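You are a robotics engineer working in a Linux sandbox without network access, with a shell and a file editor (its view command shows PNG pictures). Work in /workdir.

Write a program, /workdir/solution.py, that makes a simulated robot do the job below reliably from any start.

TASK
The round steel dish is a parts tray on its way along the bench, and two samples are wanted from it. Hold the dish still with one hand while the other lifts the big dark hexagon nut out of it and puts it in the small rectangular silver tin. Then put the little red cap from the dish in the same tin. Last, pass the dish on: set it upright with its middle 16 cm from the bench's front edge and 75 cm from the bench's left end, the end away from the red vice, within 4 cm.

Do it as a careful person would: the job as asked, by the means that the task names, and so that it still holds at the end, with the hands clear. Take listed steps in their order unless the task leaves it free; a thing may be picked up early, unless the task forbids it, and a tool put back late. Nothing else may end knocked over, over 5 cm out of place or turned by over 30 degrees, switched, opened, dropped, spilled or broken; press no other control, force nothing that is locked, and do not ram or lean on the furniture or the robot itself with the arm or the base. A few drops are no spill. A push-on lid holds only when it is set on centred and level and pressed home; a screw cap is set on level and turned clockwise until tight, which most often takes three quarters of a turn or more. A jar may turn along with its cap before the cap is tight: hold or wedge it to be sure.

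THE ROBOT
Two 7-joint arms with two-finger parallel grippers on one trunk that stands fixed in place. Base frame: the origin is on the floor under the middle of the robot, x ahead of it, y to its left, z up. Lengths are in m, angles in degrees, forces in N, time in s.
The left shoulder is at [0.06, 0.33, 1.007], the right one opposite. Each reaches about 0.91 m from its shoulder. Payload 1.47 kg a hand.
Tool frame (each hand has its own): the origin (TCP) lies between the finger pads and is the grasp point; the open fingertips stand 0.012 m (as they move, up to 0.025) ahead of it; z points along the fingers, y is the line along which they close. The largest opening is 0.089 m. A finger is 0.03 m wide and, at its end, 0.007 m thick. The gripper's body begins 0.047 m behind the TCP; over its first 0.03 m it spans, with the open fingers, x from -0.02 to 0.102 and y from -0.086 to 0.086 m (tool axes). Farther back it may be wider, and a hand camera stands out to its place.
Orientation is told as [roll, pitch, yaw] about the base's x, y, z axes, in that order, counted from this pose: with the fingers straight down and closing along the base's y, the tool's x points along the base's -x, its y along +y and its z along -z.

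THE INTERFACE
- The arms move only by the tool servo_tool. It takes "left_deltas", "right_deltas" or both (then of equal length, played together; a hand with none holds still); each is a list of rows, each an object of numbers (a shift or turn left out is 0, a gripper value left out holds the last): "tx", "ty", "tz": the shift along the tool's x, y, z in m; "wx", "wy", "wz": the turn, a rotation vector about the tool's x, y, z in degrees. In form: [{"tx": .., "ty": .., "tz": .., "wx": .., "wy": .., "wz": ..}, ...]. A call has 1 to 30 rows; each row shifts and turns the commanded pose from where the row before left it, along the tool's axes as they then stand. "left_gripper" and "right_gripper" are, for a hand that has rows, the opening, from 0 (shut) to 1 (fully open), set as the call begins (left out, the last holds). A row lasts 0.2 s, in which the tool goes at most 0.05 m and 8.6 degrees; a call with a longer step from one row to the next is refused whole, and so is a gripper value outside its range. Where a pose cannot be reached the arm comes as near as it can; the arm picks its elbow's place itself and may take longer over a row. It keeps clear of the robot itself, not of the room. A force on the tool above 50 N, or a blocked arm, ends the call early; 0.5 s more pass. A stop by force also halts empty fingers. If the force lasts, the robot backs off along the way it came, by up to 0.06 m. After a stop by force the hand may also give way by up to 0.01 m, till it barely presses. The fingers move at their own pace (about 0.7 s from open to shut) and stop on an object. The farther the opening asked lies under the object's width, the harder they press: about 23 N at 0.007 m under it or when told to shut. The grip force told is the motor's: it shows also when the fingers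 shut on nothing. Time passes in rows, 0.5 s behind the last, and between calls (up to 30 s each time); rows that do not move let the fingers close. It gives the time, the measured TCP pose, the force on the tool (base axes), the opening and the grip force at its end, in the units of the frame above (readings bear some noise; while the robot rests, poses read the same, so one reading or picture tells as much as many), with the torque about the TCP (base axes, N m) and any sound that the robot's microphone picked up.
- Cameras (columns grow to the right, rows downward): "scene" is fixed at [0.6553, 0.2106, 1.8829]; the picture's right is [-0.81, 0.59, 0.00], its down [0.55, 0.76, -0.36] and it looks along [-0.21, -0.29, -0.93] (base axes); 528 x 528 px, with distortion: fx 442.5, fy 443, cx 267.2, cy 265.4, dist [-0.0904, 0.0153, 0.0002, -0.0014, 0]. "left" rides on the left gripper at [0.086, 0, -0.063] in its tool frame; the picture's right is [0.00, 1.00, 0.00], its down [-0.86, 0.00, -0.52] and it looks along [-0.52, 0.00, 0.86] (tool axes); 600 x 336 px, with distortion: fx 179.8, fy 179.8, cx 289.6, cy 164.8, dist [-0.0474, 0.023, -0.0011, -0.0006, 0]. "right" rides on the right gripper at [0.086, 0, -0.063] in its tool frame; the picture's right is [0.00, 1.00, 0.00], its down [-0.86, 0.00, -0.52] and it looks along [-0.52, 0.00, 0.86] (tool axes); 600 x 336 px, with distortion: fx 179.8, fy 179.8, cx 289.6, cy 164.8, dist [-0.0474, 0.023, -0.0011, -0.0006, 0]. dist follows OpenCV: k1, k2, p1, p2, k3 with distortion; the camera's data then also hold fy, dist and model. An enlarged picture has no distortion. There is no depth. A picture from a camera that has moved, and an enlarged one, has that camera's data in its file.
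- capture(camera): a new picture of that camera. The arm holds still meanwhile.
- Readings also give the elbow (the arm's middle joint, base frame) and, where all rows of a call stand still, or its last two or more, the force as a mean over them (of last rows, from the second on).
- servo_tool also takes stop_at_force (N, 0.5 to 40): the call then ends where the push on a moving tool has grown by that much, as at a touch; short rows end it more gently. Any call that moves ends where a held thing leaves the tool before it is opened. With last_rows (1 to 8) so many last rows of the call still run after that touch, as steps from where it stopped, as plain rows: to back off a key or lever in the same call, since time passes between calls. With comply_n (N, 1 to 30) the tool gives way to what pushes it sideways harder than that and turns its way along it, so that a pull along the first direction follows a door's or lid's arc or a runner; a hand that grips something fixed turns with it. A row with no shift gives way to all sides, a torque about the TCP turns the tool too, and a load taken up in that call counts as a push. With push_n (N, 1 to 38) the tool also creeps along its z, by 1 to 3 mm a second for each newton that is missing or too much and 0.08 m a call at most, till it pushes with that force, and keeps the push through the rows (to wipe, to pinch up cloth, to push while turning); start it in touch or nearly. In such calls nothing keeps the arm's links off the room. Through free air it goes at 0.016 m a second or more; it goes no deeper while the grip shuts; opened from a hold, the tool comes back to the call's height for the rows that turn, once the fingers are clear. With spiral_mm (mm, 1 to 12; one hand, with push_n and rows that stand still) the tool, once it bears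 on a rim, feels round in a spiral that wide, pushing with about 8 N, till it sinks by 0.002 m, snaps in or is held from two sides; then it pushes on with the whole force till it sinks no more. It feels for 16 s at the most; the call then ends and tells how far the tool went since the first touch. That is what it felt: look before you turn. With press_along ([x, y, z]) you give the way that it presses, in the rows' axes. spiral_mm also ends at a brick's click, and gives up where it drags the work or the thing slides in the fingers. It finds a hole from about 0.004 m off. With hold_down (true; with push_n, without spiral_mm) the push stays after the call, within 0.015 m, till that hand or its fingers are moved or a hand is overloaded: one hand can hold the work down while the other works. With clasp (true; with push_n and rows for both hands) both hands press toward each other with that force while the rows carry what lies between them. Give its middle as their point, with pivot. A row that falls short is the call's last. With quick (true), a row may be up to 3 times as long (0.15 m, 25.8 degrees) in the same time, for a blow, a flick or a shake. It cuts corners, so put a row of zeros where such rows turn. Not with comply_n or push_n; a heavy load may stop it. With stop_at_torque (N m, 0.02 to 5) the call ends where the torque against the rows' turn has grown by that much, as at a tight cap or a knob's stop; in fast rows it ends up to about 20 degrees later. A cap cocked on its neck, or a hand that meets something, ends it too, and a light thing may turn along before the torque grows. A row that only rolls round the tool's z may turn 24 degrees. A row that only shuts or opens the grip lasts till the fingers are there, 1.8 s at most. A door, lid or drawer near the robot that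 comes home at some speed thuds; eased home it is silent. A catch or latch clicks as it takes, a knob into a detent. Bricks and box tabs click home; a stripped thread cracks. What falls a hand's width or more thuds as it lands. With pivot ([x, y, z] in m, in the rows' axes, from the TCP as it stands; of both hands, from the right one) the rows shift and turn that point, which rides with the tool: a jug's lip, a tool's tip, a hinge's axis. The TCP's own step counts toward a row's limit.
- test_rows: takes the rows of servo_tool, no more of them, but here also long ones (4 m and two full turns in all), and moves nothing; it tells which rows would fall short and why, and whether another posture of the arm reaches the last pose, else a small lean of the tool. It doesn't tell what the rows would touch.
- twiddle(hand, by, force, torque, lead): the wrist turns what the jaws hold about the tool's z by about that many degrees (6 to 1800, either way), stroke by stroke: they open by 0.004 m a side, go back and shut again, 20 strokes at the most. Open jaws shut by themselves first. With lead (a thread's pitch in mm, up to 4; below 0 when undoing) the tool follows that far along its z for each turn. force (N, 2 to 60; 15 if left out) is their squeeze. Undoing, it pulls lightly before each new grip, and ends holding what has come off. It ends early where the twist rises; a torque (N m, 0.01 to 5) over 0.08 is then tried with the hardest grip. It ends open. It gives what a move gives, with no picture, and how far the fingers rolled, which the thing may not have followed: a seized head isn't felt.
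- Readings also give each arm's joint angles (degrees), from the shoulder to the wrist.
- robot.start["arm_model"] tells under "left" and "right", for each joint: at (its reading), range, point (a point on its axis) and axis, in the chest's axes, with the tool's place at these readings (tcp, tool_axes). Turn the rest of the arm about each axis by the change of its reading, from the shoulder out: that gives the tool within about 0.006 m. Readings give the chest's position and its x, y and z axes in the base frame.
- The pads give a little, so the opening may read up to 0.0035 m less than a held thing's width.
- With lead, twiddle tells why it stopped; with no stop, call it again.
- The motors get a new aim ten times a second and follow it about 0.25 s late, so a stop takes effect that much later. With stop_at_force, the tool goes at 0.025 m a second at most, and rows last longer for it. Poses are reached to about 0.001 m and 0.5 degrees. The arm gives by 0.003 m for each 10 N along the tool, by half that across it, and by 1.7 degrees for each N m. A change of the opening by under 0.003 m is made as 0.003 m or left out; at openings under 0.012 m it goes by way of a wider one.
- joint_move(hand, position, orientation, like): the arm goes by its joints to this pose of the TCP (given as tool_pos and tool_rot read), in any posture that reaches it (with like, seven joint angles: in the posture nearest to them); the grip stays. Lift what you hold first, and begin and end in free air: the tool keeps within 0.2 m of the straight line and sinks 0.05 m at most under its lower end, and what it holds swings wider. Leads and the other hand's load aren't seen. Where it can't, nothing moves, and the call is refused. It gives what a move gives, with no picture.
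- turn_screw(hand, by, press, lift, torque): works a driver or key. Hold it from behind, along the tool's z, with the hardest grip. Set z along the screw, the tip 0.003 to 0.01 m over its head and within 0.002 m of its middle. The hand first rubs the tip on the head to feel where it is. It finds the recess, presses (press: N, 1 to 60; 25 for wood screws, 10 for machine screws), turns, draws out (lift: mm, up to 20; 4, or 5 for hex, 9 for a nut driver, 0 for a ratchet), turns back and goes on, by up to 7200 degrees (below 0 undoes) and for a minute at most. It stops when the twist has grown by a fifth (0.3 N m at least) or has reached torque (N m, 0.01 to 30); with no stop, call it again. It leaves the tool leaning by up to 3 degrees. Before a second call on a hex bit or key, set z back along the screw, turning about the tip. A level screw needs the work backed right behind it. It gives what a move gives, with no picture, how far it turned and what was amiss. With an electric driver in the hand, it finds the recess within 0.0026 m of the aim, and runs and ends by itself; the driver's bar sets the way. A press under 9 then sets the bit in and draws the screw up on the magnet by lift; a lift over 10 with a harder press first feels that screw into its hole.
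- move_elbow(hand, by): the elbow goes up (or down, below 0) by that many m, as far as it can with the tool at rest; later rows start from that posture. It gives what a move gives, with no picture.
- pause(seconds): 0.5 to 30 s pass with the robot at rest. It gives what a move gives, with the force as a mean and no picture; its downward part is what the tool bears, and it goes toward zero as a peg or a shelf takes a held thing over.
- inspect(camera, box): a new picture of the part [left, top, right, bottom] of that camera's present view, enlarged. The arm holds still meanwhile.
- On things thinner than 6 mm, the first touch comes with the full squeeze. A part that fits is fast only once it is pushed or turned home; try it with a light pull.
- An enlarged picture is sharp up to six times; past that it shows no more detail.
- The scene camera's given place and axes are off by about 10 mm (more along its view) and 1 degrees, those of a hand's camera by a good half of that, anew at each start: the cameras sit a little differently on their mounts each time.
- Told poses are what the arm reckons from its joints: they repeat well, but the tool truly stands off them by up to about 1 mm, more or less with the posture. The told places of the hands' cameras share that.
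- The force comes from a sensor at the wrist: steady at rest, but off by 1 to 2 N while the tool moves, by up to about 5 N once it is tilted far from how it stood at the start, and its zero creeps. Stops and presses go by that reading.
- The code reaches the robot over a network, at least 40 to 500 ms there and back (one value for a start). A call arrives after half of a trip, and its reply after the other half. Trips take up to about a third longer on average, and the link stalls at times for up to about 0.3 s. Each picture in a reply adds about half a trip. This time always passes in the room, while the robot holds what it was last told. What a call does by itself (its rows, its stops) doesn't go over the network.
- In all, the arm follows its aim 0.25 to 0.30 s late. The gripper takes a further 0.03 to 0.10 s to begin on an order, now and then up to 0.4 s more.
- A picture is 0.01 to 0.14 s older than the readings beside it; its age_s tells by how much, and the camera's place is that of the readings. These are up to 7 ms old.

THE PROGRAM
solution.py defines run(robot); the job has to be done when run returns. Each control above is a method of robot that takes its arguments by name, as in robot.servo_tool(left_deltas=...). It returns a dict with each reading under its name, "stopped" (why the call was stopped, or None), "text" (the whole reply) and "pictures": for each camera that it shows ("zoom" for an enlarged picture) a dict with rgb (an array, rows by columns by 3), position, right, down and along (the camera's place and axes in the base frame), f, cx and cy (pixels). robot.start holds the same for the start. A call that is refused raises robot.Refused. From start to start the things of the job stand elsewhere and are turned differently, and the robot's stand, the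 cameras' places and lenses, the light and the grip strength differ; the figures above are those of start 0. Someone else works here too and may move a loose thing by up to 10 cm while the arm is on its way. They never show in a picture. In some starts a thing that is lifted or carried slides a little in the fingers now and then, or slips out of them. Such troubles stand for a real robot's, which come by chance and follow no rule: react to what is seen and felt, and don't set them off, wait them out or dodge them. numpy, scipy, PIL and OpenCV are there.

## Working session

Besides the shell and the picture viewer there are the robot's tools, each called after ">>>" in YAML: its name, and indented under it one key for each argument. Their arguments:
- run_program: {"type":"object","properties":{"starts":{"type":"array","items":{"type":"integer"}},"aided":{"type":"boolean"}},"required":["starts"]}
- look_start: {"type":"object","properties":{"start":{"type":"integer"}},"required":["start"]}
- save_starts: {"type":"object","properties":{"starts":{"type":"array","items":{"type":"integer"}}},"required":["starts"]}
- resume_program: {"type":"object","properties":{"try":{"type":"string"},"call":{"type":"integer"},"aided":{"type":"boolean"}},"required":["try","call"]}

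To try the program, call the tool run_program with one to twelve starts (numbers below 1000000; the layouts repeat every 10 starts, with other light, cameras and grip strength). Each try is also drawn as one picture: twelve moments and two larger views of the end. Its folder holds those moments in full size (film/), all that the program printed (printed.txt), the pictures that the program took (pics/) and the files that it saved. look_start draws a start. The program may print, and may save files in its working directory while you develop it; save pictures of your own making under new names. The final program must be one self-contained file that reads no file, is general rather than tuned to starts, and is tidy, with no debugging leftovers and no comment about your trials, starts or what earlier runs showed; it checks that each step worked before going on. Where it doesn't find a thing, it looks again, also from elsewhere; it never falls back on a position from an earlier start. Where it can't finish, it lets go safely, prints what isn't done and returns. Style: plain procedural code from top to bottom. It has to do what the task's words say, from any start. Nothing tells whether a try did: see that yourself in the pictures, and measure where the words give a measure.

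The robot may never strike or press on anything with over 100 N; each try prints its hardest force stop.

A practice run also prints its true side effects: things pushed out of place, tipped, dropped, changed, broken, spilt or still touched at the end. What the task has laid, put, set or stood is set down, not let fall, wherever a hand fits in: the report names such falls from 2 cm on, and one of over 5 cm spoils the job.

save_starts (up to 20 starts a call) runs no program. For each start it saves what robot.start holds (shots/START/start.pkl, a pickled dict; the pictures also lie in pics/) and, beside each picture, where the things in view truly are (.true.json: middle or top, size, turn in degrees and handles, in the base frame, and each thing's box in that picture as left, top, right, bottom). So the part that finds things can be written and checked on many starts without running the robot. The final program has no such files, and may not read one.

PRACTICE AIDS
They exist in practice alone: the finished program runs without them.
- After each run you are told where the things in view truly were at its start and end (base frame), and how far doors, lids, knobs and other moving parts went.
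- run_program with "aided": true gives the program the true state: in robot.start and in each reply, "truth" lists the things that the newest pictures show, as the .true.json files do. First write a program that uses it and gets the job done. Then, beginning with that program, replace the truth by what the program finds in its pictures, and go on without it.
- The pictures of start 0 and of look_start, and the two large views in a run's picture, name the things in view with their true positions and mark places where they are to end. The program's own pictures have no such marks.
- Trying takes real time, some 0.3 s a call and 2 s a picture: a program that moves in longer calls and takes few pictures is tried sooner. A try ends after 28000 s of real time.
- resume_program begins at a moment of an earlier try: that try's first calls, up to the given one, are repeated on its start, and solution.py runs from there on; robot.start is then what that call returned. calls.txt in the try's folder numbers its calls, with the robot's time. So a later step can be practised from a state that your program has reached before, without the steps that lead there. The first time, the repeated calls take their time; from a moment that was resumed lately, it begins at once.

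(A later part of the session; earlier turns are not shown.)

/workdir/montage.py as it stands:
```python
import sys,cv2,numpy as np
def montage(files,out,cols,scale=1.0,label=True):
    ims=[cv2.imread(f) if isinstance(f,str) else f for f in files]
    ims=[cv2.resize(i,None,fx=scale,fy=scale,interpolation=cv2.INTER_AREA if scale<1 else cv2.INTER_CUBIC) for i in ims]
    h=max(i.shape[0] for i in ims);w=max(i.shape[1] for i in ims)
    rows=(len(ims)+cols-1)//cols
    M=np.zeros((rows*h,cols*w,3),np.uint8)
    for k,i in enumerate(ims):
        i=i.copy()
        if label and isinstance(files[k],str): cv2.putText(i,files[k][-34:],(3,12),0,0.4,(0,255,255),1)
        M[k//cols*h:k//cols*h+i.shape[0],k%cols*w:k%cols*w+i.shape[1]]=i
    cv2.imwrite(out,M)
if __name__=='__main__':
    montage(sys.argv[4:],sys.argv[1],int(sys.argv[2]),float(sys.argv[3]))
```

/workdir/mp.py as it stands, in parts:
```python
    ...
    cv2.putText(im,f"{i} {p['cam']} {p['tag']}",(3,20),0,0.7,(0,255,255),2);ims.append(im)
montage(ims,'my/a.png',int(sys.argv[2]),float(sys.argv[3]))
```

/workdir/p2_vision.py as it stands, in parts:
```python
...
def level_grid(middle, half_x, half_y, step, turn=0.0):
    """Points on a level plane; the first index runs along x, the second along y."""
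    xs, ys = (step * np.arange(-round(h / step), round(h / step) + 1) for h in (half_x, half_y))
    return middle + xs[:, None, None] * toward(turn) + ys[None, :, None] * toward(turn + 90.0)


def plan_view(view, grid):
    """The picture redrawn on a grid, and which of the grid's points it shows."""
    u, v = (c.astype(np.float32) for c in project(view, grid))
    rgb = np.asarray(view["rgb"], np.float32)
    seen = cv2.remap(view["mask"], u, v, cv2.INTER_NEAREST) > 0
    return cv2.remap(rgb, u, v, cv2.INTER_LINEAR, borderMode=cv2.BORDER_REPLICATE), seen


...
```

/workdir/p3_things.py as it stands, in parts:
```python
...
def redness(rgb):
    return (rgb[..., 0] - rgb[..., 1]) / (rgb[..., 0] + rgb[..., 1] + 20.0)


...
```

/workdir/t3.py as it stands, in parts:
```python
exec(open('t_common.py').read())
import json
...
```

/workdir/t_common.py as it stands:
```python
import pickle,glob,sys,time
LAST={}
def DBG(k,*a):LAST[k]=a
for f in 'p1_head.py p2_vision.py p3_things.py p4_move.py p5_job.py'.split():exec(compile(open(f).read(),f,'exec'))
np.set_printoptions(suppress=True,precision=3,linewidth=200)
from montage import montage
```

>>> run_program:
  starts: [0,1,2,4,5,6,7,8,9]
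  aided: true

```text
start 0: the program ran to its end; ended at 224 s after 115 calls; force stops 0; side effects: none; picture: runs/008_start0/film.png
truly, at the start (base frame, m): steel parts dish middle [0.68, 0.0, 0.951], turned -90.0 degrees; head nut middle [0.688, -0.012, 0.954], turned -90.0 degrees; small rocker cover middle [0.582, -0.343, 0.95], turned 116.0 degrees; dust cap middle [0.655, 0.02, 0.951], turned -90.0 degrees; workbench front edge top [0.645, 0.05, 0.93], turned -90.0 degrees
truly, at the end (base frame, m): steel parts dish middle [0.681, 0.0, 0.951], turned -89.0 degrees; head nut middle [0.606, -0.331, 0.944], turned -91.0 degrees; small rocker cover middle [0.582, -0.343, 0.95], turned 116.0 degrees; dust cap middle [0.567, -0.347, 0.941], turned -60.0 degrees; workbench front edge top [0.645, 0.05, 0.93], turned -90.0 degrees; spanner drawer middle [0.672, -0.285, 0.8], slid to 0.0 (shut 0.0, open 0.34); wire brush middle [0.821, 0.34, 0.948], turned -87.0 degrees
truly, parts that move: spanner drawer slides from 0 (shut) to 340 (open) mm: 0 at the start, 0 to 0 on the way, 0 at the end; socket drawer slides from 0 (shut) to 340 (open) mm: 0 at the start, 0 to 0 on the way, 0 at the end; vice jaw slides from 0 (shut) to 80 (open) mm: 0 at the start, 0 to 0 on the way, 0 at the end
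Not done: the cap into the tin, the dish to its new place (the cap is nowhere to be seen).

start 1: the program ran to its end; ended at 179 s after 93 calls; force stops 0; side effects: none; picture: runs/008_start1/film.png
truly, at the start (base frame, m): steel parts dish middle [0.68, -0.1, 0.951], turned -90.0 degrees; head nut middle [0.688, -0.112, 0.954], turned -90.0 degrees; small rocker cover middle [0.609, -0.501, 0.95], turned 114.0 degrees; dust cap middle [0.655, -0.08, 0.951], turned -90.0 degrees; workbench front edge top [0.645, -0.05, 0.93], turned -90.0 degrees
truly, at the end (base frame, m): steel parts dish middle [0.682, 0.139, 0.951], turned -91.0 degrees; head nut middle [0.633, -0.492, 0.944], turned -157.0 degrees; small rocker cover middle [0.609, -0.501, 0.95], turned 114.0 degrees; dust cap middle [0.589, -0.509, 0.941], turned -53.0 degrees; workbench front edge top [0.645, -0.05, 0.93], turned -90.0 degrees; spanner drawer middle [0.671, -0.385, 0.8], slid to 0.0 (shut 0.0, open 0.34)
truly, parts that move: spanner drawer slides from 0 (shut) to 340 (open) mm: 0 at the start, 0 to 0 on the way, 0 at the end; gauge plunger slides from 0 (shut) to 10 (open) mm: 2 at the start, 2 to 2 on the way, 2 at the end; lamp switch turns from -12 (shut) to 12 (open) degrees: 12 at the start, 12 to 12 on the way, 12 at the end
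Done: the nut and the cap are in the tin, and the dish is passed on.

start 2: the program ran to its end; ended at 176 s after 92 calls; force stops 0; side effects: none; picture: runs/008_start2/film.png
truly, at the start (base frame, m): steel parts dish middle [0.58, -0.1, 0.951], turned -90.0 degrees; head nut middle [0.588, -0.112, 0.954], turned -90.0 degrees; small rocker cover middle [0.51, -0.399, 0.95], turned -94.0 degrees; dust cap middle [0.555, -0.08, 0.951], turned -90.0 degrees; workbench front edge top [0.545, -0.05, 0.93], turned -90.0 degrees; wire brush middle [0.721, 0.24, 0.948], turned -87.0 degrees
truly, at the end (base frame, m): steel parts dish middle [0.581, 0.14, 0.951], turned -91.0 degrees; head nut middle [0.539, -0.402, 0.944], turned 171.0 degrees; small rocker cover middle [0.51, -0.399, 0.95], turned -94.0 degrees; dust cap middle [0.496, -0.4, 0.941], turned -80.0 degrees; workbench front edge top [0.545, -0.05, 0.93], turned -90.0 degrees; wire brush middle [0.721, 0.24, 0.948], turned -87.0 degrees; spanner drawer middle [0.571, -0.385, 0.8], slid to 0.0 (shut 0.0, open 0.34); rubber mallet middle [0.745, -0.1, 0.959], turned -86.0 degrees; inlet valve middle [0.775, -0.53, 1.024], turned -90.0 degrees
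truly, parts that move: spanner drawer slides from 0 (shut) to 340 (open) mm: 0 at the start, 0 to 0 on the way, 0 at the end; gauge plunger slides from 0 (shut) to 10 (open) mm: 2 at the start, 2 to 2 on the way, 2 at the end; lamp switch turns from -12 (shut) to 12 (open) degrees: 12 at the start, 12 to 12 on the way, 12 at the end; reel drum turns from 0 (shut) to 360 (open) degrees: -0 at the start, -0 to -0 on the way, -0 at the end
Done: the nut and the cap are in the tin, and the dish is passed on.

start 4: the program ran to its end; ended at 168 s after 93 calls; force stops 0; side effects: none; picture: runs/008_start4/film.png
truly, at the start (base frame, m): steel parts dish middle [0.68, -0.05, 0.951], turned -90.0 degrees; head nut middle [0.688, -0.062, 0.954], turned -90.0 degrees; small rocker cover middle [0.73, -0.514, 0.95], turned 25.0 degrees; dust cap middle [0.655, -0.03, 0.951], turned -90.0 degrees; workbench front edge top [0.645, 0.0, 0.93], turned -90.0 degrees
truly, at the end (base frame, m): steel parts dish middle [0.683, 0.187, 0.951], turned -90.0 degrees; head nut middle [0.74, -0.537, 0.944], turned 174.0 degrees; small rocker cover middle [0.73, -0.514, 0.95], turned 25.0 degrees; dust cap middle [0.724, -0.497, 0.941], turned 145.0 degrees; workbench front edge top [0.645, 0.0, 0.93], turned -90.0 degrees; spanner drawer middle [0.672, -0.335, 0.8], slid to 0.0 (shut 0.0, open 0.34); wire brush middle [0.821, 0.29, 0.948], turned -87.0 degrees
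truly, parts that move: spanner drawer slides from 0 (shut) to 340 (open) mm: 0 at the start, 0 to 0 on the way, 0 at the end; gauge plunger slides from 0 (shut) to 10 (open) mm: 2 at the start, 2 to 2 on the way, 2 at the end
Done: the nut and the cap are in the tin, and the dish is passed on.

start 5: the program ran to its end; ended at 175 s after 96 calls; force stops 0; side effects: none; picture: runs/008_start5/film.png
truly, at the start (base frame, m): steel parts dish middle [0.63, -0.05, 0.951], turned -90.0 degrees; head nut middle [0.638, -0.062, 0.954], turned -90.0 degrees; small rocker cover middle [0.548, -0.381, 0.95], turned 91.0 degrees; dust cap middle [0.605, -0.03, 0.951], turned -90.0 degrees; workbench front edge top [0.595, 0.0, 0.93], turned -90.0 degrees
truly, at the end (base frame, m): steel parts dish middle [0.632, 0.186, 0.951], turned -93.0 degrees; head nut middle [0.576, -0.382, 0.944], turned -176.0 degrees; small rocker cover middle [0.548, -0.381, 0.95], turned 91.0 degrees; dust cap middle [0.529, -0.383, 0.941], turned -88.0 degrees; workbench front edge top [0.595, 0.0, 0.93], turned -90.0 degrees; spanner drawer middle [0.622, -0.335, 0.8], slid to 0.0 (shut 0.0, open 0.34); wire brush middle [0.771, 0.29, 0.948], turned -87.0 degrees; rubber mallet middle [0.795, -0.05, 0.959], turned -86.0 degrees
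truly, parts that move: spanner drawer slides from 0 (shut) to 340 (open) mm: 0 at the start, 0 to 0 on the way, 0 at the end; gauge plunger slides from 0 (shut) to 10 (open) mm: 2 at the start, 2 to 2 on the way, 2 at the end
Done: the nut and the cap are in the tin, and the dish is passed on.

start 6: the program ran to its end; ended at 157 s after 92 calls; force stops 0; side effects: none; picture: runs/008_start6/film.png
truly, at the start (base frame, m): steel parts dish middle [0.58, 0.0, 0.951], turned -90.0 degrees; head nut middle [0.588, -0.012, 0.954], turned -90.0 degrees; small rocker cover middle [0.642, -0.324, 0.95], turned 0.0 degrees; dust cap middle [0.555, 0.02, 0.951], turned -90.0 degrees; workbench front edge top [0.545, 0.05, 0.93], turned -90.0 degrees
truly, at the end (base frame, m): steel parts dish middle [0.582, 0.238, 0.951], turned -90.0 degrees; head nut middle [0.644, -0.317, 0.944], turned -160.0 degrees; small rocker cover middle [0.642, -0.324, 0.95], turned 0.0 degrees; dust cap middle [0.643, -0.351, 0.941], turned -150.0 degrees; workbench front edge top [0.545, 0.05, 0.93], turned -90.0 degrees; wire brush middle [0.721, 0.34, 0.948], turned -87.0 degrees; spanner drawer middle [0.571, -0.285, 0.8], slid to 0.0 (shut 0.0, open 0.34); inlet valve middle [0.775, -0.43, 1.024], turned -90.0 degrees; rubber mallet middle [0.745, 0.0, 0.959], turned -86.0 degrees; exhaust valve middle [0.775, -0.52, 1.024], turned -90.0 degrees
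truly, parts that move: spanner drawer slides from 0 (shut) to 340 (open) mm: 0 at the start, 0 to 0 on the way, 0 at the end; gauge plunger slides from 0 (shut) to 10 (open) mm: 2 at the start, 2 to 2 on the way, 2 at the end
Done: the nut and the cap are in the tin, and the dish is passed on.

start 7: the program ran to its end; ended at 188 s after 98 calls; force stops 0; side effects: none; picture: runs/008_start7/film.png
truly, at the start (base frame, m): steel parts dish middle [0.68, -0.05, 0.951], turned -90.0 degrees; head nut middle [0.688, -0.062, 0.954], turned -90.0 degrees; small rocker cover middle [0.619, -0.413, 0.95], turned -160.0 degrees; dust cap middle [0.655, -0.03, 0.951], turned -90.0 degrees; workbench front edge top [0.645, 0.0, 0.93], turned -90.0 degrees
truly, at the end (base frame, m): steel parts dish middle [0.682, 0.187, 0.951], turned -90.0 degrees; head nut middle [0.629, -0.437, 0.944], turned 171.0 degrees; small rocker cover middle [0.619, -0.413, 0.95], turned -160.0 degrees; dust cap middle [0.614, -0.398, 0.941], turned -144.0 degrees; workbench front edge top [0.645, 0.0, 0.93], turned -90.0 degrees; spanner drawer middle [0.672, -0.335, 0.8], slid to 0.0 (shut 0.0, open 0.34); wire brush middle [0.821, 0.29, 0.948], turned -87.0 degrees
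truly, parts that move: spanner drawer slides from 0 (shut) to 340 (open) mm: 0 at the start, 0 to 0 on the way, 0 at the end; gauge plunger slides from 0 (shut) to 10 (open) mm: 2 at the start, 2 to 2 on the way, 2 at the end; lamp switch turns from -12 (shut) to 12 (open) degrees: 12 at the start, 12 to 12 on the way, 12 at the end
Done: the nut and the cap are in the tin, and the dish is passed on.

start 8: the program ran to its end; ended at 190 s after 92 calls; force stops 0; side effects: none; picture: runs/008_start8/film.png
truly, at the start (base frame, m): steel parts dish middle [0.58, -0.05, 0.951], turned -90.0 degrees; head nut middle [0.588, -0.062, 0.954], turned -90.0 degrees; small rocker cover middle [0.589, -0.459, 0.95], turned 153.0 degrees; dust cap middle [0.555, -0.03, 0.951], turned -90.0 degrees; workbench front edge top [0.545, 0.0, 0.93], turned -90.0 degrees
truly, at the end (base frame, m): steel parts dish middle [0.581, 0.188, 0.951], turned -94.0 degrees; head nut middle [0.601, -0.437, 0.944], turned -114.0 degrees; small rocker cover middle [0.589, -0.459, 0.95], turned 153.0 degrees; dust cap middle [0.58, -0.476, 0.941], turned -25.0 degrees; workbench front edge top [0.545, 0.0, 0.93], turned -90.0 degrees; wire brush middle [0.721, 0.29, 0.948], turned -87.0 degrees; rubber mallet middle [0.745, -0.05, 0.959], turned -86.0 degrees; inlet valve middle [0.775, -0.48, 1.024], turned -90.0 degrees
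truly, parts that move: spanner drawer slides from 0 (shut) to 340 (open) mm: 0 at the start, 0 to 0 on the way, 0 at the end; gauge plunger slides from 0 (shut) to 10 (open) mm: 2 at the start, 2 to 2 on the way, 2 at the end
Done: the nut and the cap are in the tin, and the dish is passed on.

start 9: the program ran to its end; ended at 173 s after 106 calls; force stops 0; side effects: none; picture: runs/008_start9/film.png
truly, at the start (base frame, m): steel parts dish middle [0.68, -0.05, 0.951], turned -90.0 degrees; head nut middle [0.688, -0.062, 0.954], turned -90.0 degrees; small rocker cover middle [0.657, -0.336, 0.95], turned 153.0 degrees; dust cap middle [0.655, -0.03, 0.951], turned -90.0 degrees; workbench front edge top [0.645, 0.0, 0.93], turned -90.0 degrees
truly, at the end (base frame, m): steel parts dish middle [0.68, 0.188, 0.951], turned -89.0 degrees; head nut middle [0.655, -0.34, 0.944], turned -160.0 degrees; small rocker cover middle [0.657, -0.336, 0.95], turned 153.0 degrees; dust cap middle [0.662, -0.313, 0.941], turned -65.0 degrees; workbench front edge top [0.645, 0.0, 0.93], turned -90.0 degrees; spanner drawer middle [0.672, -0.335, 0.8], slid to 0.0 (shut 0.0, open 0.34); wire brush middle [0.821, 0.29, 0.948], turned -87.0 degrees
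truly, parts that move: spanner drawer slides from 0 (shut) to 340 (open) mm: 0 at the start, 0 to 0 on the way, 0 at the end; gauge plunger slides from 0 (shut) to 10 (open) mm: 2 at the start, 2 to 2 on the way, 2 at the end
Done: the nut and the cap are in the tin, and the dish is passed on.
```

```bash
cd /workdir && sed -n '/grasp cap/,$p' runs/008_start0/log.txt | cut -c1-200; for s in 1 2 4 5 6 7 8 9; do echo == $s; sed -n '/^goal/,$p' runs/008_start$s/log.txt | grep -v '^  glide' | cut -c1-230; done
```

```text
grasp cap 45 15 0 cost 0.09 gap 0.272 left 0.028 [-0.7, 0.1, 0.2]
  glide right 0.654 0.018 1.029 45 15 0 e 0.7 w 0.0364 F 0.2 0.2 0.7  t 123.0
  glide right 0.654 0.018 1.023 45 15 0 e 0.5 w 0.0364 F 0.6 -0.1 0.7  t 124.3
  see cap #24 0.657 0.020 0.943 0.0 15 dish 0.98 ok err 1 0 tilt 0
  glide right 0.655 0.018 1.008 45 15 0 e 0.2 w 0.0284 F 0.9 -0.1 0.4  t 128.2
  glide right 0.655 0.018 0.973 45 15 0 e 0.7 w 0.0284 F 0.4 -0.1 0.3  t 130.9
place cap 18 15 0 cost 0.06
  glide right 0.655 0.017 1.012 45 15 0 e 0.4 w 0.0148 F 0.5 0.0 0.2  t 136.0
! glide right 0.566 -0.352 1.012 18 15 0 e 117.7 w 0.0 F 0.6 -0.5 0.3 stopped in row 12 (right hand): the held thing left the tool; the commanded t 139.0
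  glide right 0.594 -0.237 1.029 27 15 -0 e 1.0 w 0.0 F 0.4 0.0 0.6  t 141.7
  glide right 0.525 -0.248 1.076 10 25 0 e 1.0 w 0.0 F 0.1 0.1 -0.1  t 143.5
  see tin #25 0.582 -0.340 0.929 27.0 180 bench 0.93 ok err 0 3 tilt 0
  see cap #25 0.664 -0.169 0.929 0.0 15 bench 0.91 ok err 0 -1 tilt 180
grasp cap 15 5 0 cost 0.00 gap 0.420 left 0.028 [-0.6, 0.5, 0.3]
  glide right 0.663 -0.169 1.029 15 5 0 e 0.3 w 0.0 F 0.3 -0.5 0.7  t 147.1
  glide right 0.663 -0.169 1.008 15 5 0 e 0.8 w 0.0 F 0.4 0.0 0.5  t 148.4
  see cap #26 0.664 -0.169 0.929 0.0 15 bench 0.99 ok err 0 -1 tilt 180
  glide right 0.663 -0.169 0.993 15 5 0 e 0.4 w 0.0288 F 0.1 0.1 0.5  t 152.5
  glide right 0.663 -0.169 0.958 15 5 0 e 0.4 w 0.0288 F 0.1 0.0 0.4  t 155.2
place cap 9 5 0 cost 0.09
  glide right 0.663 -0.169 1.010 15 5 0 e 0.7 w 0.0148 F 0.1 -0.3 0.9  t 160.9
  glide right 0.565 -0.349 1.010 9 5 0 e 0.6 w 0.0148 F 0.3 -0.2 0.2  t 163.8
  see tin #27 0.583 -0.343 0.929 27.0 180 bench 0.93 ok err 1 0 tilt 0
  glide right 0.565 -0.349 0.962 9 5 0 e 0.9 w 0.014 F 0.4 -0.1 0.3  t 167.8
  glide right 0.566 -0.348 1.012 9 5 -0 e 0.9 w 0.0212 F 0.0 -0.1 0.2  t 171.6
  glide right 0.565 -0.347 1.029 9 5 -0 e 0.6 w 0.0212 F 0.0 -0.2 0.6  t 172.9
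  glide right 0.492 -0.344 1.076 -2 25 0 e 0.6 w 0.0212 F 0.1 0.0 0.4  t 174.8
  see tin #28 0.583 -0.343 0.929 27.0 180 bench 0.92 ok err 1 0 tilt 0
  see cap #28 0.568 -0.347 0.933 0.0 15 tin 0.51 NO err 1 0 tilt 180
  glide right 0.527 -0.411 1.076 58 25 0 e 0.6 w 0.0212 F 0.4 0.4 0.1  t 178.5
  see tin #29 0.584 -0.343 0.929 27.0 180 bench 0.89 ok err 2 0 tilt 0
  see cap #29 0.567 -0.347 0.933 0.0 15 tin 0.25 NO err 0 0 tilt 180
  glide right 0.572 -0.321 1.116 1 25 0 e 0.5 w 0.0212 F 0.7 -0.1 0.6  t 182.3
  see cap #30 0.570 -0.348 0.933 0.0 15 tin 0.52 NO err 3 -1 tilt 180
  glide right 0.577 -0.522 1.116 -20 25 0 e 1.9 w 0.0212 F 0.3 -0.3 0.8  t 185.3
  see cap #31 0.568 -0.346 0.933 0.0 15 tin 0.66 ok err 1 1 tilt 180
  glide right 0.493 -0.344 1.076 -2 25 0 e 1.5 w 0.0212 F 0.4 -0.3 0.4  t 188.3
  see tin #32 0.583 -0.343 0.929 27.0 180 bench 0.91 ok err 1 0 tilt 0
  see cap #32 0.568 -0.348 0.933 0.0 15 tin 0.51 NO err 1 -1 tilt 180
  glide right 0.577 -0.129 1.116 21 25 0 e 0.3 w 0.0212 F 0.0 -0.1 0.5  t 191.8
  see cap #33 0.567 -0.349 0.933 0.0 15 tin 0.92 ok err 0 -2 tilt 180
  glide right 0.492 -0.346 1.076 -2 25 0 e 0.6 w 0.0212 F 0.3 -0.2 0.6  t 194.7
  see tin #34 0.583 -0.344 0.929 27.0 180 bench 0.91 ok err 1 -1 tilt 0
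  see cap #34 0.568 -0.348 0.933 0.0 15 tin 0.57 NO err 1 -1 tilt 180
  glide right 0.588 0.071 1.116 37 25 0 e 2.3 w 0.0212 F 0.3 -0.1 0.0  t 199.1
  glide right 0.588 0.071 1.116 37 25 0 e 1.4 w 0.0212 F 0.3 -0.2 0.2  t 200.3
  see cap #35 0.892 -0.111 0.929 0.0 15 bench 0.00 NO err 325 236 tilt 180
  glide right 0.611 -0.251 1.116 -59 25 -0 e 1.0 w 0.0212 F 0.6 -0.2 0.6  t 204.7
  see cap #36 0.568 -0.348 0.933 0.0 15 tin 0.40 NO err 1 -1 tilt 180
  glide right 0.639 -0.471 1.116 -80 25 0 e 1.0 w 0.0212 F 0.4 -0.3 0.4  t 207.8
  see cap #37 0.892 -0.440 0.929 0.0 15 bench 0.07 NO err 325 -93 tilt 180
  glide right 0.589 -0.050 1.116 -39 25 0 e 1.4 w 0.0212 F 0.6 0.0 0.5  t 211.8
  see cap #38 0.567 -0.349 0.933 0.0 15 tin 0.89 ok err 0 -2 tilt 180
  glide right 0.532 -0.282 1.076 -62 25 0 e 0.7 w 0.0212 F 0.3 -0.6 0.4  t 215.0
  see tin #39 0.583 -0.343 0.929 27.0 180 bench 0.91 ok err 1 0 tilt 0
  see cap #39 0.568 -0.348 0.933 0.0 15 tin 0.53 NO err 1 -1 tilt 180
  glide right 0.549 0.107 1.100 7 35 0 e 0.8 w 0.0212 F 0.3 0.0 0.4  t 219.1
  see cap #40 0.812 0.367 0.929 0.0 15 bench 0.12 NO err 245 714 tilt 180
  glide right 0.420 -0.300 1.129 -0 20 0 e 2.3 w 0.0212 F 0.3 -0.2 0.6  t 223.0
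  glide right 0.420 -0.300 1.129 -0 20 0 e 0.5 w 0.0212 F 0.1 -0.2 0.3  t 224.3
cpu 20.338033218 pics 41
== 1
goal [0.68174653 0.138      0.92945753]
  see tin #12 0.608 -0.496 0.929 24.0 180 bench 0.85 ok err -1 5 tilt 0
  see tin #13 0.609 -0.501 0.929 24.0 180 bench 0.93 ok err -0 0 tilt 0
  see dish #13 0.682 -0.102 0.929 0.0 1 bench 0.75 ok err 2 -2 tilt 0
  see dish #14 0.680 -0.101 0.929 0.0 1 bench 0.89 ok err -0 -1 tilt 0
  see dish #15 0.680 -0.101 0.929 0.0 1 bench 0.85 ok err -0 -1 tilt 0
  see nut #16 0.687 -0.113 0.943 0.0 60 dish 0.83 ok err -1 -1 tilt 0
  see dish #17 0.681 -0.101 0.929 0.0 1 bench 0.84 ok err 1 -1 tilt 0
  see cap #17 0.656 -0.080 0.943 0.0 15 dish 0.99 ok err 1 0 tilt 0
  see dish #18 0.682 -0.102 0.929 0.0 1 bench 0.72 ok err 2 -2 tilt 0
grasp nut 90 20 0 cost 0.43 gap 0.021 left 0.0056 [0.8, 0.1, -0.3]
  see nut #20 0.689 -0.114 0.943 0.0 60 dish 0.87 ok err 1 -2 tilt 0
place nut 23 20 0 cost -0.34
  see tin #21 0.610 -0.503 0.929 27.0 180 bench 0.64 ok err 1 -2 tilt 0
  see tin #22 0.609 -0.501 0.929 24.0 180 bench 0.91 ok err -0 0 tilt 0
  see nut #23 0.632 -0.492 0.933 54.0 60 tin 0.85 ok err -1 0 tilt 0
grasp cap -15 10 0 cost 0.04 gap 0.322 left 0.028 [0.4, -0.3, -0.4]
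  see cap #24 0.656 -0.080 0.943 0.0 15 dish 0.99 ok err 1 0 tilt 0
place cap 23 10 0 cost 0.09
  see tin #25 0.609 -0.502 0.929 24.0 180 bench 0.89 ok err -0 -1 tilt 0
  see tin #26 0.609 -0.501 0.929 24.0 180 bench 0.92 ok err -0 0 tilt 0
  see cap #26 0.590 -0.510 0.933 0.0 15 tin 0.75 ok err 1 -1 tilt 0
  see dish #27 0.679 -0.102 0.929 0.0 1 bench 0.83 ok err -1 -1 tilt 0
  see dish #28 0.676 -0.103 0.929 0.0 1 bench 0.74 ok err -4 -2 tilt 0
  see dish #29 0.681 0.138 0.929 0.0 1 bench 0.84 ok err -1 -1 tilt 0
cpu 14.94027253 pics 30
== 2
goal [0.582      0.138      0.92925568]
  see tin #12 0.510 -0.396 0.929 177.0 180 bench 0.90 ok err 0 3 tilt 0
  see tin #13 0.512 -0.400 0.929 177.0 180 bench 0.88 ok err 2 -1 tilt 0
  see dish #13 0.580 -0.102 0.929 0.0 1 bench 0.69 ok err 0 -2 tilt 0
  see dish #14 0.580 -0.101 0.929 0.0 1 bench 0.90 ok err 0 -1 tilt 0
  see dish #15 0.580 -0.101 0.929 0.0 1 bench 0.89 ok err 0 -1 tilt 0
  see nut #16 0.589 -0.113 0.943 0.0 60 dish 0.82 ok err 1 -1 tilt 0
  see dish #17 0.580 -0.101 0.929 0.0 1 bench 0.89 ok err 0 -1 tilt 0
  see cap #17 0.555 -0.079 0.943 0.0 15 dish 1.00 ok err 0 1 tilt 0
  see dish #18 0.582 -0.100 0.929 0.0 1 bench 0.75 ok err 2 0 tilt 0
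grasp nut 90 10 0 cost 0.17 gap 0.020 left 0.0055 [1.2, 1.2, 0.4]
  see nut #20 0.589 -0.114 0.943 0.0 60 dish 0.76 ok err 2 -1 tilt 0
place nut -9 10 0 cost -0.30
  see tin #21 0.511 -0.397 0.929 177.0 180 bench 0.70 ok err 1 2 tilt 0
  see tin #22 0.511 -0.400 0.929 177.0 180 bench 0.88 ok err 1 -1 tilt 0
  see nut #23 0.537 -0.401 0.933 21.0 60 tin 0.90 ok err -2 1 tilt 0
grasp cap -30 5 0 cost 0.04 gap 0.283 left 0.0279 [-0.2, -0.1, 0.4]
  see cap #24 0.554 -0.080 0.943 0.0 15 dish 0.99 ok err -1 1 tilt 0
place cap -19 5 0 cost 0.12
  see tin #25 0.511 -0.399 0.929 177.0 180 bench 0.95 ok err 1 0 tilt 0
  see tin #26 0.511 -0.400 0.929 177.0 180 bench 0.91 ok err 1 -1 tilt 0
  see cap #26 0.496 -0.399 0.933 0.0 15 tin 0.68 ok err 0 1 tilt 0
  see dish #27 0.579 -0.102 0.929 0.0 1 bench 0.83 ok err 0 -1 tilt 0
  see dish #28 0.578 -0.103 0.929 0.0 1 bench 0.75 ok err -1 -2 tilt 0
  see dish #29 0.581 0.139 0.929 0.0 1 bench 0.86 ok err 0 -1 tilt 0
cpu 15.508695149000001 pics 30
== 4
goal [0.682      0.186      0.92861906]
  see tin #12 0.726 -0.514 0.929 117.0 180 bench 0.76 ok err -4 0 tilt 0
  see tin #13 0.729 -0.514 0.929 114.0 180 bench 0.84 ok err -1 0 tilt 0
  see dish #13 0.680 -0.052 0.929 0.0 1 bench 0.73 ok err -0 -2 tilt 0
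  see dish #14 0.679 -0.051 0.929 0.0 1 bench 0.89 ok err -1 -1 tilt 0
  see dish #15 0.679 -0.050 0.929 0.0 1 bench 0.88 ok err -1 0 tilt 0
  see nut #16 0.687 -0.062 0.943 0.0 60 dish 0.80 ok err -1 -1 tilt 0
  see dish #17 0.679 -0.050 0.929 0.0 1 bench 0.89 ok err -1 0 tilt 0
  see cap #17 0.654 -0.029 0.943 0.0 15 dish 1.00 ok err -1 1 tilt 0
  see dish #18 0.676 -0.053 0.929 0.0 1 bench 0.73 ok err -4 -3 tilt 0
grasp nut 30 20 0 cost 0.41 gap 0.016 left 0.0061 [-1.2, 0.5, 0.1]
  see nut #20 0.688 -0.062 0.943 0.0 60 dish 0.72 ok err -1 -1 tilt 0
place nut -65 20 0 cost -0.25
  see tin #21 0.731 -0.513 0.929 114.0 180 bench 0.63 ok err 1 1 tilt 0
  see tin #22 0.730 -0.514 0.929 114.0 180 bench 0.88 ok err 0 0 tilt 0
  see nut #23 0.738 -0.538 0.933 24.0 60 tin 0.83 ok err -2 -1 tilt 0
grasp cap 60 15 0 cost 0.11 gap 0.317 left 0.028 [0.4, 0.4, 0.1]
  see cap #24 0.656 -0.031 0.943 0.0 15 dish 0.99 ok err 1 0 tilt 0
place cap -65 15 -0 cost 0.10
  see tin #25 0.729 -0.510 0.929 114.0 180 bench 0.89 ok err -1 4 tilt 0
  see tin #26 0.729 -0.514 0.929 114.0 180 bench 0.85 ok err -1 0 tilt 0
  see cap #26 0.723 -0.496 0.933 0.0 15 tin 0.94 ok err -1 1 tilt 0
  see dish #27 0.680 -0.051 0.929 0.0 1 bench 0.85 ok err -1 -0 tilt 0
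  see dish #28 0.679 -0.054 0.929 0.0 1 bench 0.72 ok err -2 -3 tilt 0
  see dish #29 0.682 0.186 0.929 0.0 1 bench 0.85 ok err -1 -1 tilt 0
cpu 14.953979917 pics 30
== 5
goal [0.632      0.186      0.92918507]
  see tin #12 0.550 -0.380 0.929 3.0 180 bench 0.87 ok err 2 1 tilt 0
  see tin #13 0.549 -0.383 0.929 0.0 180 bench 0.91 ok err 1 -2 tilt 0
  see dish #13 0.630 -0.054 0.929 0.0 1 bench 0.67 ok err 0 -4 tilt 0
  see dish #14 0.630 -0.052 0.929 0.0 1 bench 0.90 ok err 0 -2 tilt 0
  see dish #15 0.631 -0.052 0.929 0.0 1 bench 0.88 ok err 1 -2 tilt 0
  see nut #16 0.638 -0.064 0.943 0.0 60 dish 0.80 ok err 0 -2 tilt 0
  see dish #17 0.630 -0.052 0.929 0.0 1 bench 0.89 ok err 0 -2 tilt 0
  see cap #17 0.606 -0.030 0.943 0.0 15 dish 0.99 ok err 1 0 tilt 0
  see dish #18 0.631 -0.051 0.929 0.0 1 bench 0.76 ok err 1 -1 tilt 0
grasp nut 90 15 0 cost 0.21 gap 0.020 left 0.0061 [2.3, 1.1, 0.4]
  see nut #20 0.637 -0.067 0.943 57.0 60 dish 0.79 ok err 1 -2 tilt 0
place nut 4 15 0 cost -0.36
  see tin #21 0.548 -0.379 0.929 0.0 180 bench 0.66 ok err 0 2 tilt 0
  see tin #22 0.546 -0.383 0.929 0.0 180 bench 0.90 ok err -2 -2 tilt 0
  see nut #23 0.575 -0.383 0.933 33.0 60 tin 0.84 ok err -1 -1 tilt 0
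grasp cap -30 5 0 cost 0.04 gap 0.262 left 0.028 [0.9, -0.1, 0.7]
  see cap #24 0.604 -0.032 0.943 0.0 15 dish 0.98 ok err 0 -1 tilt 0
place cap -26 5 0 cost 0.05
  see tin #25 0.547 -0.382 0.929 0.0 180 bench 0.95 ok err -1 -1 tilt 0
  see tin #26 0.547 -0.383 0.929 0.0 180 bench 0.92 ok err -1 -2 tilt 0
  see cap #26 0.530 -0.383 0.933 0.0 15 tin 0.64 NO err 1 -0 tilt 0
  see tin #27 0.549 -0.383 0.929 0.0 180 bench 0.90 ok err 1 -2 tilt 0
  see cap #27 0.530 -0.383 0.933 0.0 15 tin 0.37 NO err 1 -0 tilt 0
  see cap #28 0.530 -0.383 0.933 0.0 15 tin 0.84 ok err 1 0 tilt 0
  see tin #29 0.547 -0.383 0.929 0.0 180 bench 0.93 ok err -1 -2 tilt 0
  see cap #29 0.530 -0.384 0.933 0.0 15 tin 0.67 ok err 1 -1 tilt 0
  see dish #30 0.628 -0.053 0.929 0.0 1 bench 0.88 ok err 0 -1 tilt 0
  see dish #31 0.628 -0.053 0.929 0.0 1 bench 0.65 ok err 0 -1 tilt 0
  see dish #32 0.632 0.186 0.929 0.0 1 bench 0.86 ok err -0 -0 tilt 0
cpu 16.417130957 pics 33
== 6
goal [0.58225964 0.238      0.9290527 ]
  see tin #12 0.640 -0.326 0.929 90.0 180 bench 0.85 ok err -2 -2 tilt 0
  see tin #13 0.641 -0.326 0.929 90.0 180 bench 0.93 ok err -1 -2 tilt 0
  see dish #13 0.580 -0.002 0.929 0.0 1 bench 0.68 ok err 0 -2 tilt 0
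  see dish #14 0.581 -0.002 0.929 0.0 1 bench 0.87 ok err 1 -2 tilt 0
  see dish #15 0.581 -0.002 0.929 0.0 1 bench 0.85 ok err 1 -2 tilt 0
  see nut #16 0.589 -0.014 0.943 0.0 60 dish 0.84 ok err 1 -2 tilt 0
  see dish #17 0.581 -0.002 0.929 0.0 1 bench 0.84 ok err 1 -2 tilt 0
  see cap #17 0.555 0.020 0.943 0.0 15 dish 1.00 ok err 0 -0 tilt 0
  see dish #18 0.581 -0.002 0.929 0.0 1 bench 0.76 ok err 1 -2 tilt 0
grasp nut 90 15 0 cost 0.21 gap 0.020 left 0.0036 [0.7, -0.3, -1.0]
  see nut #20 0.590 -0.015 0.943 0.0 60 dish 0.85 ok err 1 -3 tilt 1
place nut 20 15 0 cost -0.26
  see tin #21 0.642 -0.327 0.929 90.0 180 bench 0.90 ok err 0 -3 tilt 0
  see tin #22 0.643 -0.326 0.929 90.0 180 bench 0.89 ok err 1 -2 tilt 0
  see nut #23 0.642 -0.319 0.933 51.0 60 tin 0.83 ok err -2 -2 tilt 0
grasp cap -30 5 0 cost 0.05 gap 0.193 left 0.028 [1.0, -0.2, -0.8]
  see cap #24 0.555 0.018 0.943 0.0 15 dish 1.00 ok err -1 -1 tilt 0
place cap -90 5 0 cost 0.44
  see tin #25 0.642 -0.326 0.929 87.0 180 bench 0.82 ok err 0 -2 tilt 0
  see tin #26 0.642 -0.327 0.929 90.0 180 bench 0.92 ok err 0 -3 tilt 0
  see cap #26 0.643 -0.352 0.933 0.0 15 tin 0.90 ok err -0 -1 tilt 0
  see dish #27 0.581 0.000 0.929 0.0 1 bench 0.81 ok err 0 1 tilt 0
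  see dish #28 0.580 0.000 0.929 0.0 1 bench 0.66 ok err -1 1 tilt 0
  see dish #29 0.582 0.238 0.929 0.0 1 bench 0.85 ok err -0 0 tilt 0
cpu 14.348965932999999 pics 30
== 7
goal [0.682      0.186      0.92868165]
  see tin #12 0.618 -0.408 0.929 111.0 180 bench 0.85 ok err -1 5 tilt 0
  see tin #13 0.619 -0.413 0.929 111.0 180 bench 0.93 ok err 0 -0 tilt 0
  see dish #13 0.680 -0.052 0.929 0.0 1 bench 0.71 ok err -0 -2 tilt 0
  see dish #14 0.678 -0.050 0.929 0.0 1 bench 0.88 ok err -2 0 tilt 0
  see dish #15 0.678 -0.050 0.929 0.0 1 bench 0.89 ok err -2 0 tilt 0
  see nut #16 0.686 -0.062 0.943 0.0 60 dish 0.83 ok err -2 -1 tilt 0
  see dish #17 0.678 -0.050 0.929 0.0 1 bench 0.90 ok err -2 0 tilt 0
  see cap #17 0.653 -0.028 0.943 0.0 15 dish 0.99 ok err -2 2 tilt 0
  see dish #18 0.677 -0.053 0.929 0.0 1 bench 0.68 ok err -3 -3 tilt 0
grasp nut 30 20 0 cost 0.39 gap 0.017 left 0.0057 [0.3, -0.7, 0.1]
  see nut #20 0.686 -0.062 0.943 0.0 60 dish 0.71 ok err -2 0 tilt 0
place nut -68 20 0 cost -0.28
  see tin #21 0.615 -0.413 0.929 114.0 180 bench 0.69 ok err -4 -0 tilt 0
  see tin #22 0.619 -0.413 0.929 111.0 180 bench 0.90 ok err 0 -0 tilt 0
  see nut #23 0.626 -0.437 0.933 21.0 60 tin 0.89 ok err -3 0 tilt 0
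grasp cap -15 15 0 cost 0.10 gap 0.259 left 0.0281 [0.1, -0.1, 0.1]
  see cap #24 0.653 -0.029 0.943 0.0 15 dish 0.99 ok err -2 -0 tilt 0
place cap -68 15 0 cost 0.09
  see tin #25 0.618 -0.412 0.929 111.0 180 bench 0.91 ok err -1 1 tilt 0
  see tin #26 0.618 -0.413 0.929 111.0 180 bench 0.92 ok err -1 -0 tilt 0
  see cap #26 0.612 -0.397 0.933 0.0 15 tin 0.64 NO err -2 1 tilt 0
  see tin #27 0.620 -0.412 0.929 111.0 180 bench 0.91 ok err 1 1 tilt 0
  see cap #27 0.612 -0.396 0.933 0.0 15 tin 0.42 NO err -2 2 tilt 0
  see cap #28 0.612 -0.397 0.933 0.0 15 tin 0.90 ok err -2 1 tilt 0
  see tin #29 0.618 -0.413 0.929 111.0 180 bench 0.92 ok err -1 -0 tilt 0
  see cap #29 0.612 -0.398 0.933 0.0 15 tin 0.70 ok err -2 0 tilt 0
  see dish #30 0.680 -0.051 0.929 0.0 1 bench 0.86 ok err -0 -1 tilt 0
  see dish #31 0.681 -0.051 0.929 0.0 1 bench 0.64 ok err 1 -1 tilt 0
  see dish #32 0.682 0.186 0.929 0.0 1 bench 0.85 ok err 0 -1 tilt 0
cpu 16.429465142 pics 33
== 8
goal [0.5805278  0.188      0.92947428]
  see tin #12 0.587 -0.456 0.929 63.0 180 bench 0.86 ok err -2 3 tilt 0
  see tin #13 0.590 -0.459 0.929 63.0 180 bench 0.91 ok err 1 0 tilt 0
  see dish #13 0.579 -0.054 0.929 0.0 1 bench 0.67 ok err -1 -4 tilt 0
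  see dish #14 0.580 -0.051 0.929 0.0 1 bench 0.90 ok err -0 -1 tilt 0
  see dish #15 0.580 -0.051 0.929 0.0 1 bench 0.91 ok err -0 -1 tilt 0
  see nut #16 0.588 -0.062 0.943 0.0 60 dish 0.81 ok err 0 -1 tilt 0
  see dish #17 0.580 -0.051 0.929 0.0 1 bench 0.91 ok err -0 -1 tilt 0
  see cap #17 0.555 -0.028 0.943 0.0 15 dish 1.00 ok err -0 2 tilt 0
  see dish #18 0.581 -0.051 0.929 0.0 1 bench 0.77 ok err 1 -1 tilt 0
grasp nut 90 15 0 cost 0.18 gap 0.021 left 0.0056 [1.4, -0.4, 1.2]
  see nut #20 0.587 -0.062 0.943 0.0 60 dish 0.82 ok err 0 -1 tilt 0
place nut 66 15 0 cost -0.25
  see tin #21 0.591 -0.458 0.929 63.0 180 bench 0.73 ok err 2 1 tilt 0
! glide right 0.600 -0.439 0.964 66 15 0 e 7.3 w 0.03 F -0.2 -0.1 0.4 stopped in row 11 (right hand): the force on the tool changed by as much as t 102.8
  see tin #22 0.589 -0.459 0.929 63.0 180 bench 0.90 ok err -0 0 tilt 0
  see nut #23 0.602 -0.438 0.933 36.0 60 tin 0.82 ok err 1 -1 tilt 0
grasp cap -30 5 0 cost 0.05 gap 0.236 left 0.028 [-0.2, -0.4, 0.2]
  see cap #24 0.554 -0.029 0.943 0.0 15 dish 0.99 ok err -0 1 tilt 0
place cap 36 5 -0 cost 0.14
  see tin #25 0.591 -0.459 0.929 63.0 180 bench 0.90 ok err 2 0 tilt 0
  see tin #26 0.589 -0.459 0.929 63.0 180 bench 0.91 ok err -0 0 tilt 0
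  see cap #26 0.580 -0.475 0.933 0.0 15 tin 0.91 ok err -0 1 tilt 0
  see dish #27 0.578 -0.051 0.929 0.0 1 bench 0.85 ok err -1 -1 tilt 0
  see dish #28 0.578 -0.050 0.929 0.0 1 bench 0.69 ok err -1 0 tilt 0
  see dish #29 0.581 0.188 0.929 0.0 1 bench 0.85 ok err -0 -0 tilt 0
cpu 14.832061876 pics 30
== 9
goal [0.68025561 0.186      0.92931264]
  see tin #12 0.654 -0.334 0.929 60.0 180 bench 0.86 ok err -3 2 tilt 0
  see tin #13 0.656 -0.334 0.929 63.0 180 bench 0.87 ok err -1 2 tilt 0
  see dish #13 0.678 -0.052 0.929 0.0 1 bench 0.71 ok err -2 -2 tilt 0
  see dish #14 0.680 -0.051 0.929 0.0 1 bench 0.86 ok err 0 -1 tilt 0
  see dish #15 0.680 -0.050 0.929 0.0 1 bench 0.84 ok err 0 0 tilt 0
  see nut #16 0.688 -0.062 0.943 0.0 60 dish 0.82 ok err -0 0 tilt 0
  see dish #17 0.679 -0.051 0.929 0.0 1 bench 0.86 ok err -1 -1 tilt 0
  see cap #17 0.655 -0.029 0.943 0.0 15 dish 1.00 ok err 0 1 tilt 0
  see dish #18 0.679 -0.051 0.929 0.0 1 bench 0.71 ok err -1 -1 tilt 0
grasp nut 30 20 0 cost 0.35 gap 0.018 left 0.006 [-1.3, 0.3, 0.2]
  see nut #20 0.688 -0.062 0.943 0.0 60 dish 0.73 ok err -0 0 tilt 0
place nut -40 20 0 cost -0.23
  see tin #21 0.657 -0.334 0.929 63.0 180 bench 0.95 ok err 0 2 tilt 0
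  see tin #22 0.656 -0.335 0.929 63.0 180 bench 0.91 ok err -1 1 tilt 0
  see nut #23 0.654 -0.340 0.933 48.0 60 tin 0.84 ok err -1 0 tilt 0
grasp cap 45 10 0 cost 0.07 gap 0.307 left 0.028 [0.5, 0.0, -0.1]
  see cap #24 0.656 -0.028 0.943 0.0 15 dish 0.99 ok err 1 3 tilt 0
place cap 70 10 0 cost 0.75
  see tin #25 0.657 -0.334 0.929 60.0 180 bench 0.79 ok err 0 2 tilt 0
  see tin #26 0.656 -0.335 0.929 63.0 180 bench 0.85 ok err -1 1 tilt 0
  see cap #26 0.661 -0.312 0.933 0.0 15 tin 0.61 NO err -1 1 tilt 0
  see tin #27 0.658 -0.334 0.929 63.0 180 bench 0.88 ok err 1 2 tilt 0
  see cap #27 0.660 -0.312 0.933 0.0 15 tin 0.37 NO err -2 1 tilt 0
  see cap #28 0.661 -0.312 0.933 0.0 15 tin 0.62 ok err -1 1 tilt 0
  see tin #29 0.656 -0.334 0.929 63.0 180 bench 0.88 ok err -1 2 tilt 0
  see cap #29 0.661 -0.312 0.933 0.0 15 tin 0.59 NO err -1 1 tilt 0
  see cap #30 0.662 -0.315 0.933 0.0 15 tin 0.95 ok err 0 -2 tilt 0
  see tin #31 0.656 -0.335 0.929 63.0 180 bench 0.89 ok err -1 1 tilt 0
  see cap #31 0.661 -0.312 0.933 0.0 15 tin 0.60 NO err -1 1 tilt 0
  see cap #32 0.663 -0.309 0.933 0.0 15 tin 0.67 ok err 1 4 tilt 0
  see tin #33 0.657 -0.334 0.929 63.0 180 bench 0.88 ok err 0 2 tilt 0
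  see cap #33 0.662 -0.312 0.933 0.0 15 tin 0.66 ok err 0 1 tilt 0
  see dish #34 0.680 -0.052 0.929 0.0 1 bench 0.86 ok err -1 -2 tilt 0
  see dish #35 0.680 -0.051 0.929 0.0 1 bench 0.66 ok err -1 -1 tilt 0
  see dish #36 0.680 0.186 0.929 0.0 1 bench 0.85 ok err -0 -2 tilt 0
cpu 17.409950562 pics 37
```

```bash
cd /workdir && cat > t5.py <<'EOF'
exec(open('t_common.py').read())
ims=[]
for s,idx in ((0,(28,29,36,25)),(5,(26,27)),(7,(26,27)),(9,(26,27,28)),(2,(26,))):
    P=pickle.load(open(f'runs/008_start{s}/pics.pkl','rb'))
    for i in idx:
        v=P[i];c=np.array(v['TR']['dust cap']['centre'])
        g=level_grid(c,0.05,0.05,0.0005)
        rgb,seen=plan_view(v,g)
        r=redness(rgb)
        a=np.ascontiguousarray(rgb[...,::-1]).astype(np.uint8)
        b=cv2.applyColorMap(np.clip(r/0.5*255,0,255).astype(np.uint8),cv2.COLORMAP_JET)
        cv2.putText(a,f'{s}/{i} {r[95:106,95:106].mean():.2f}',(3,15),0,0.5,(0,255,255),1)
        ims.append(np.hstack([a,b]))
montage(ims,'my/a.png',3,1)
EOF
python3 t5.py
```

```text
(no output)
```

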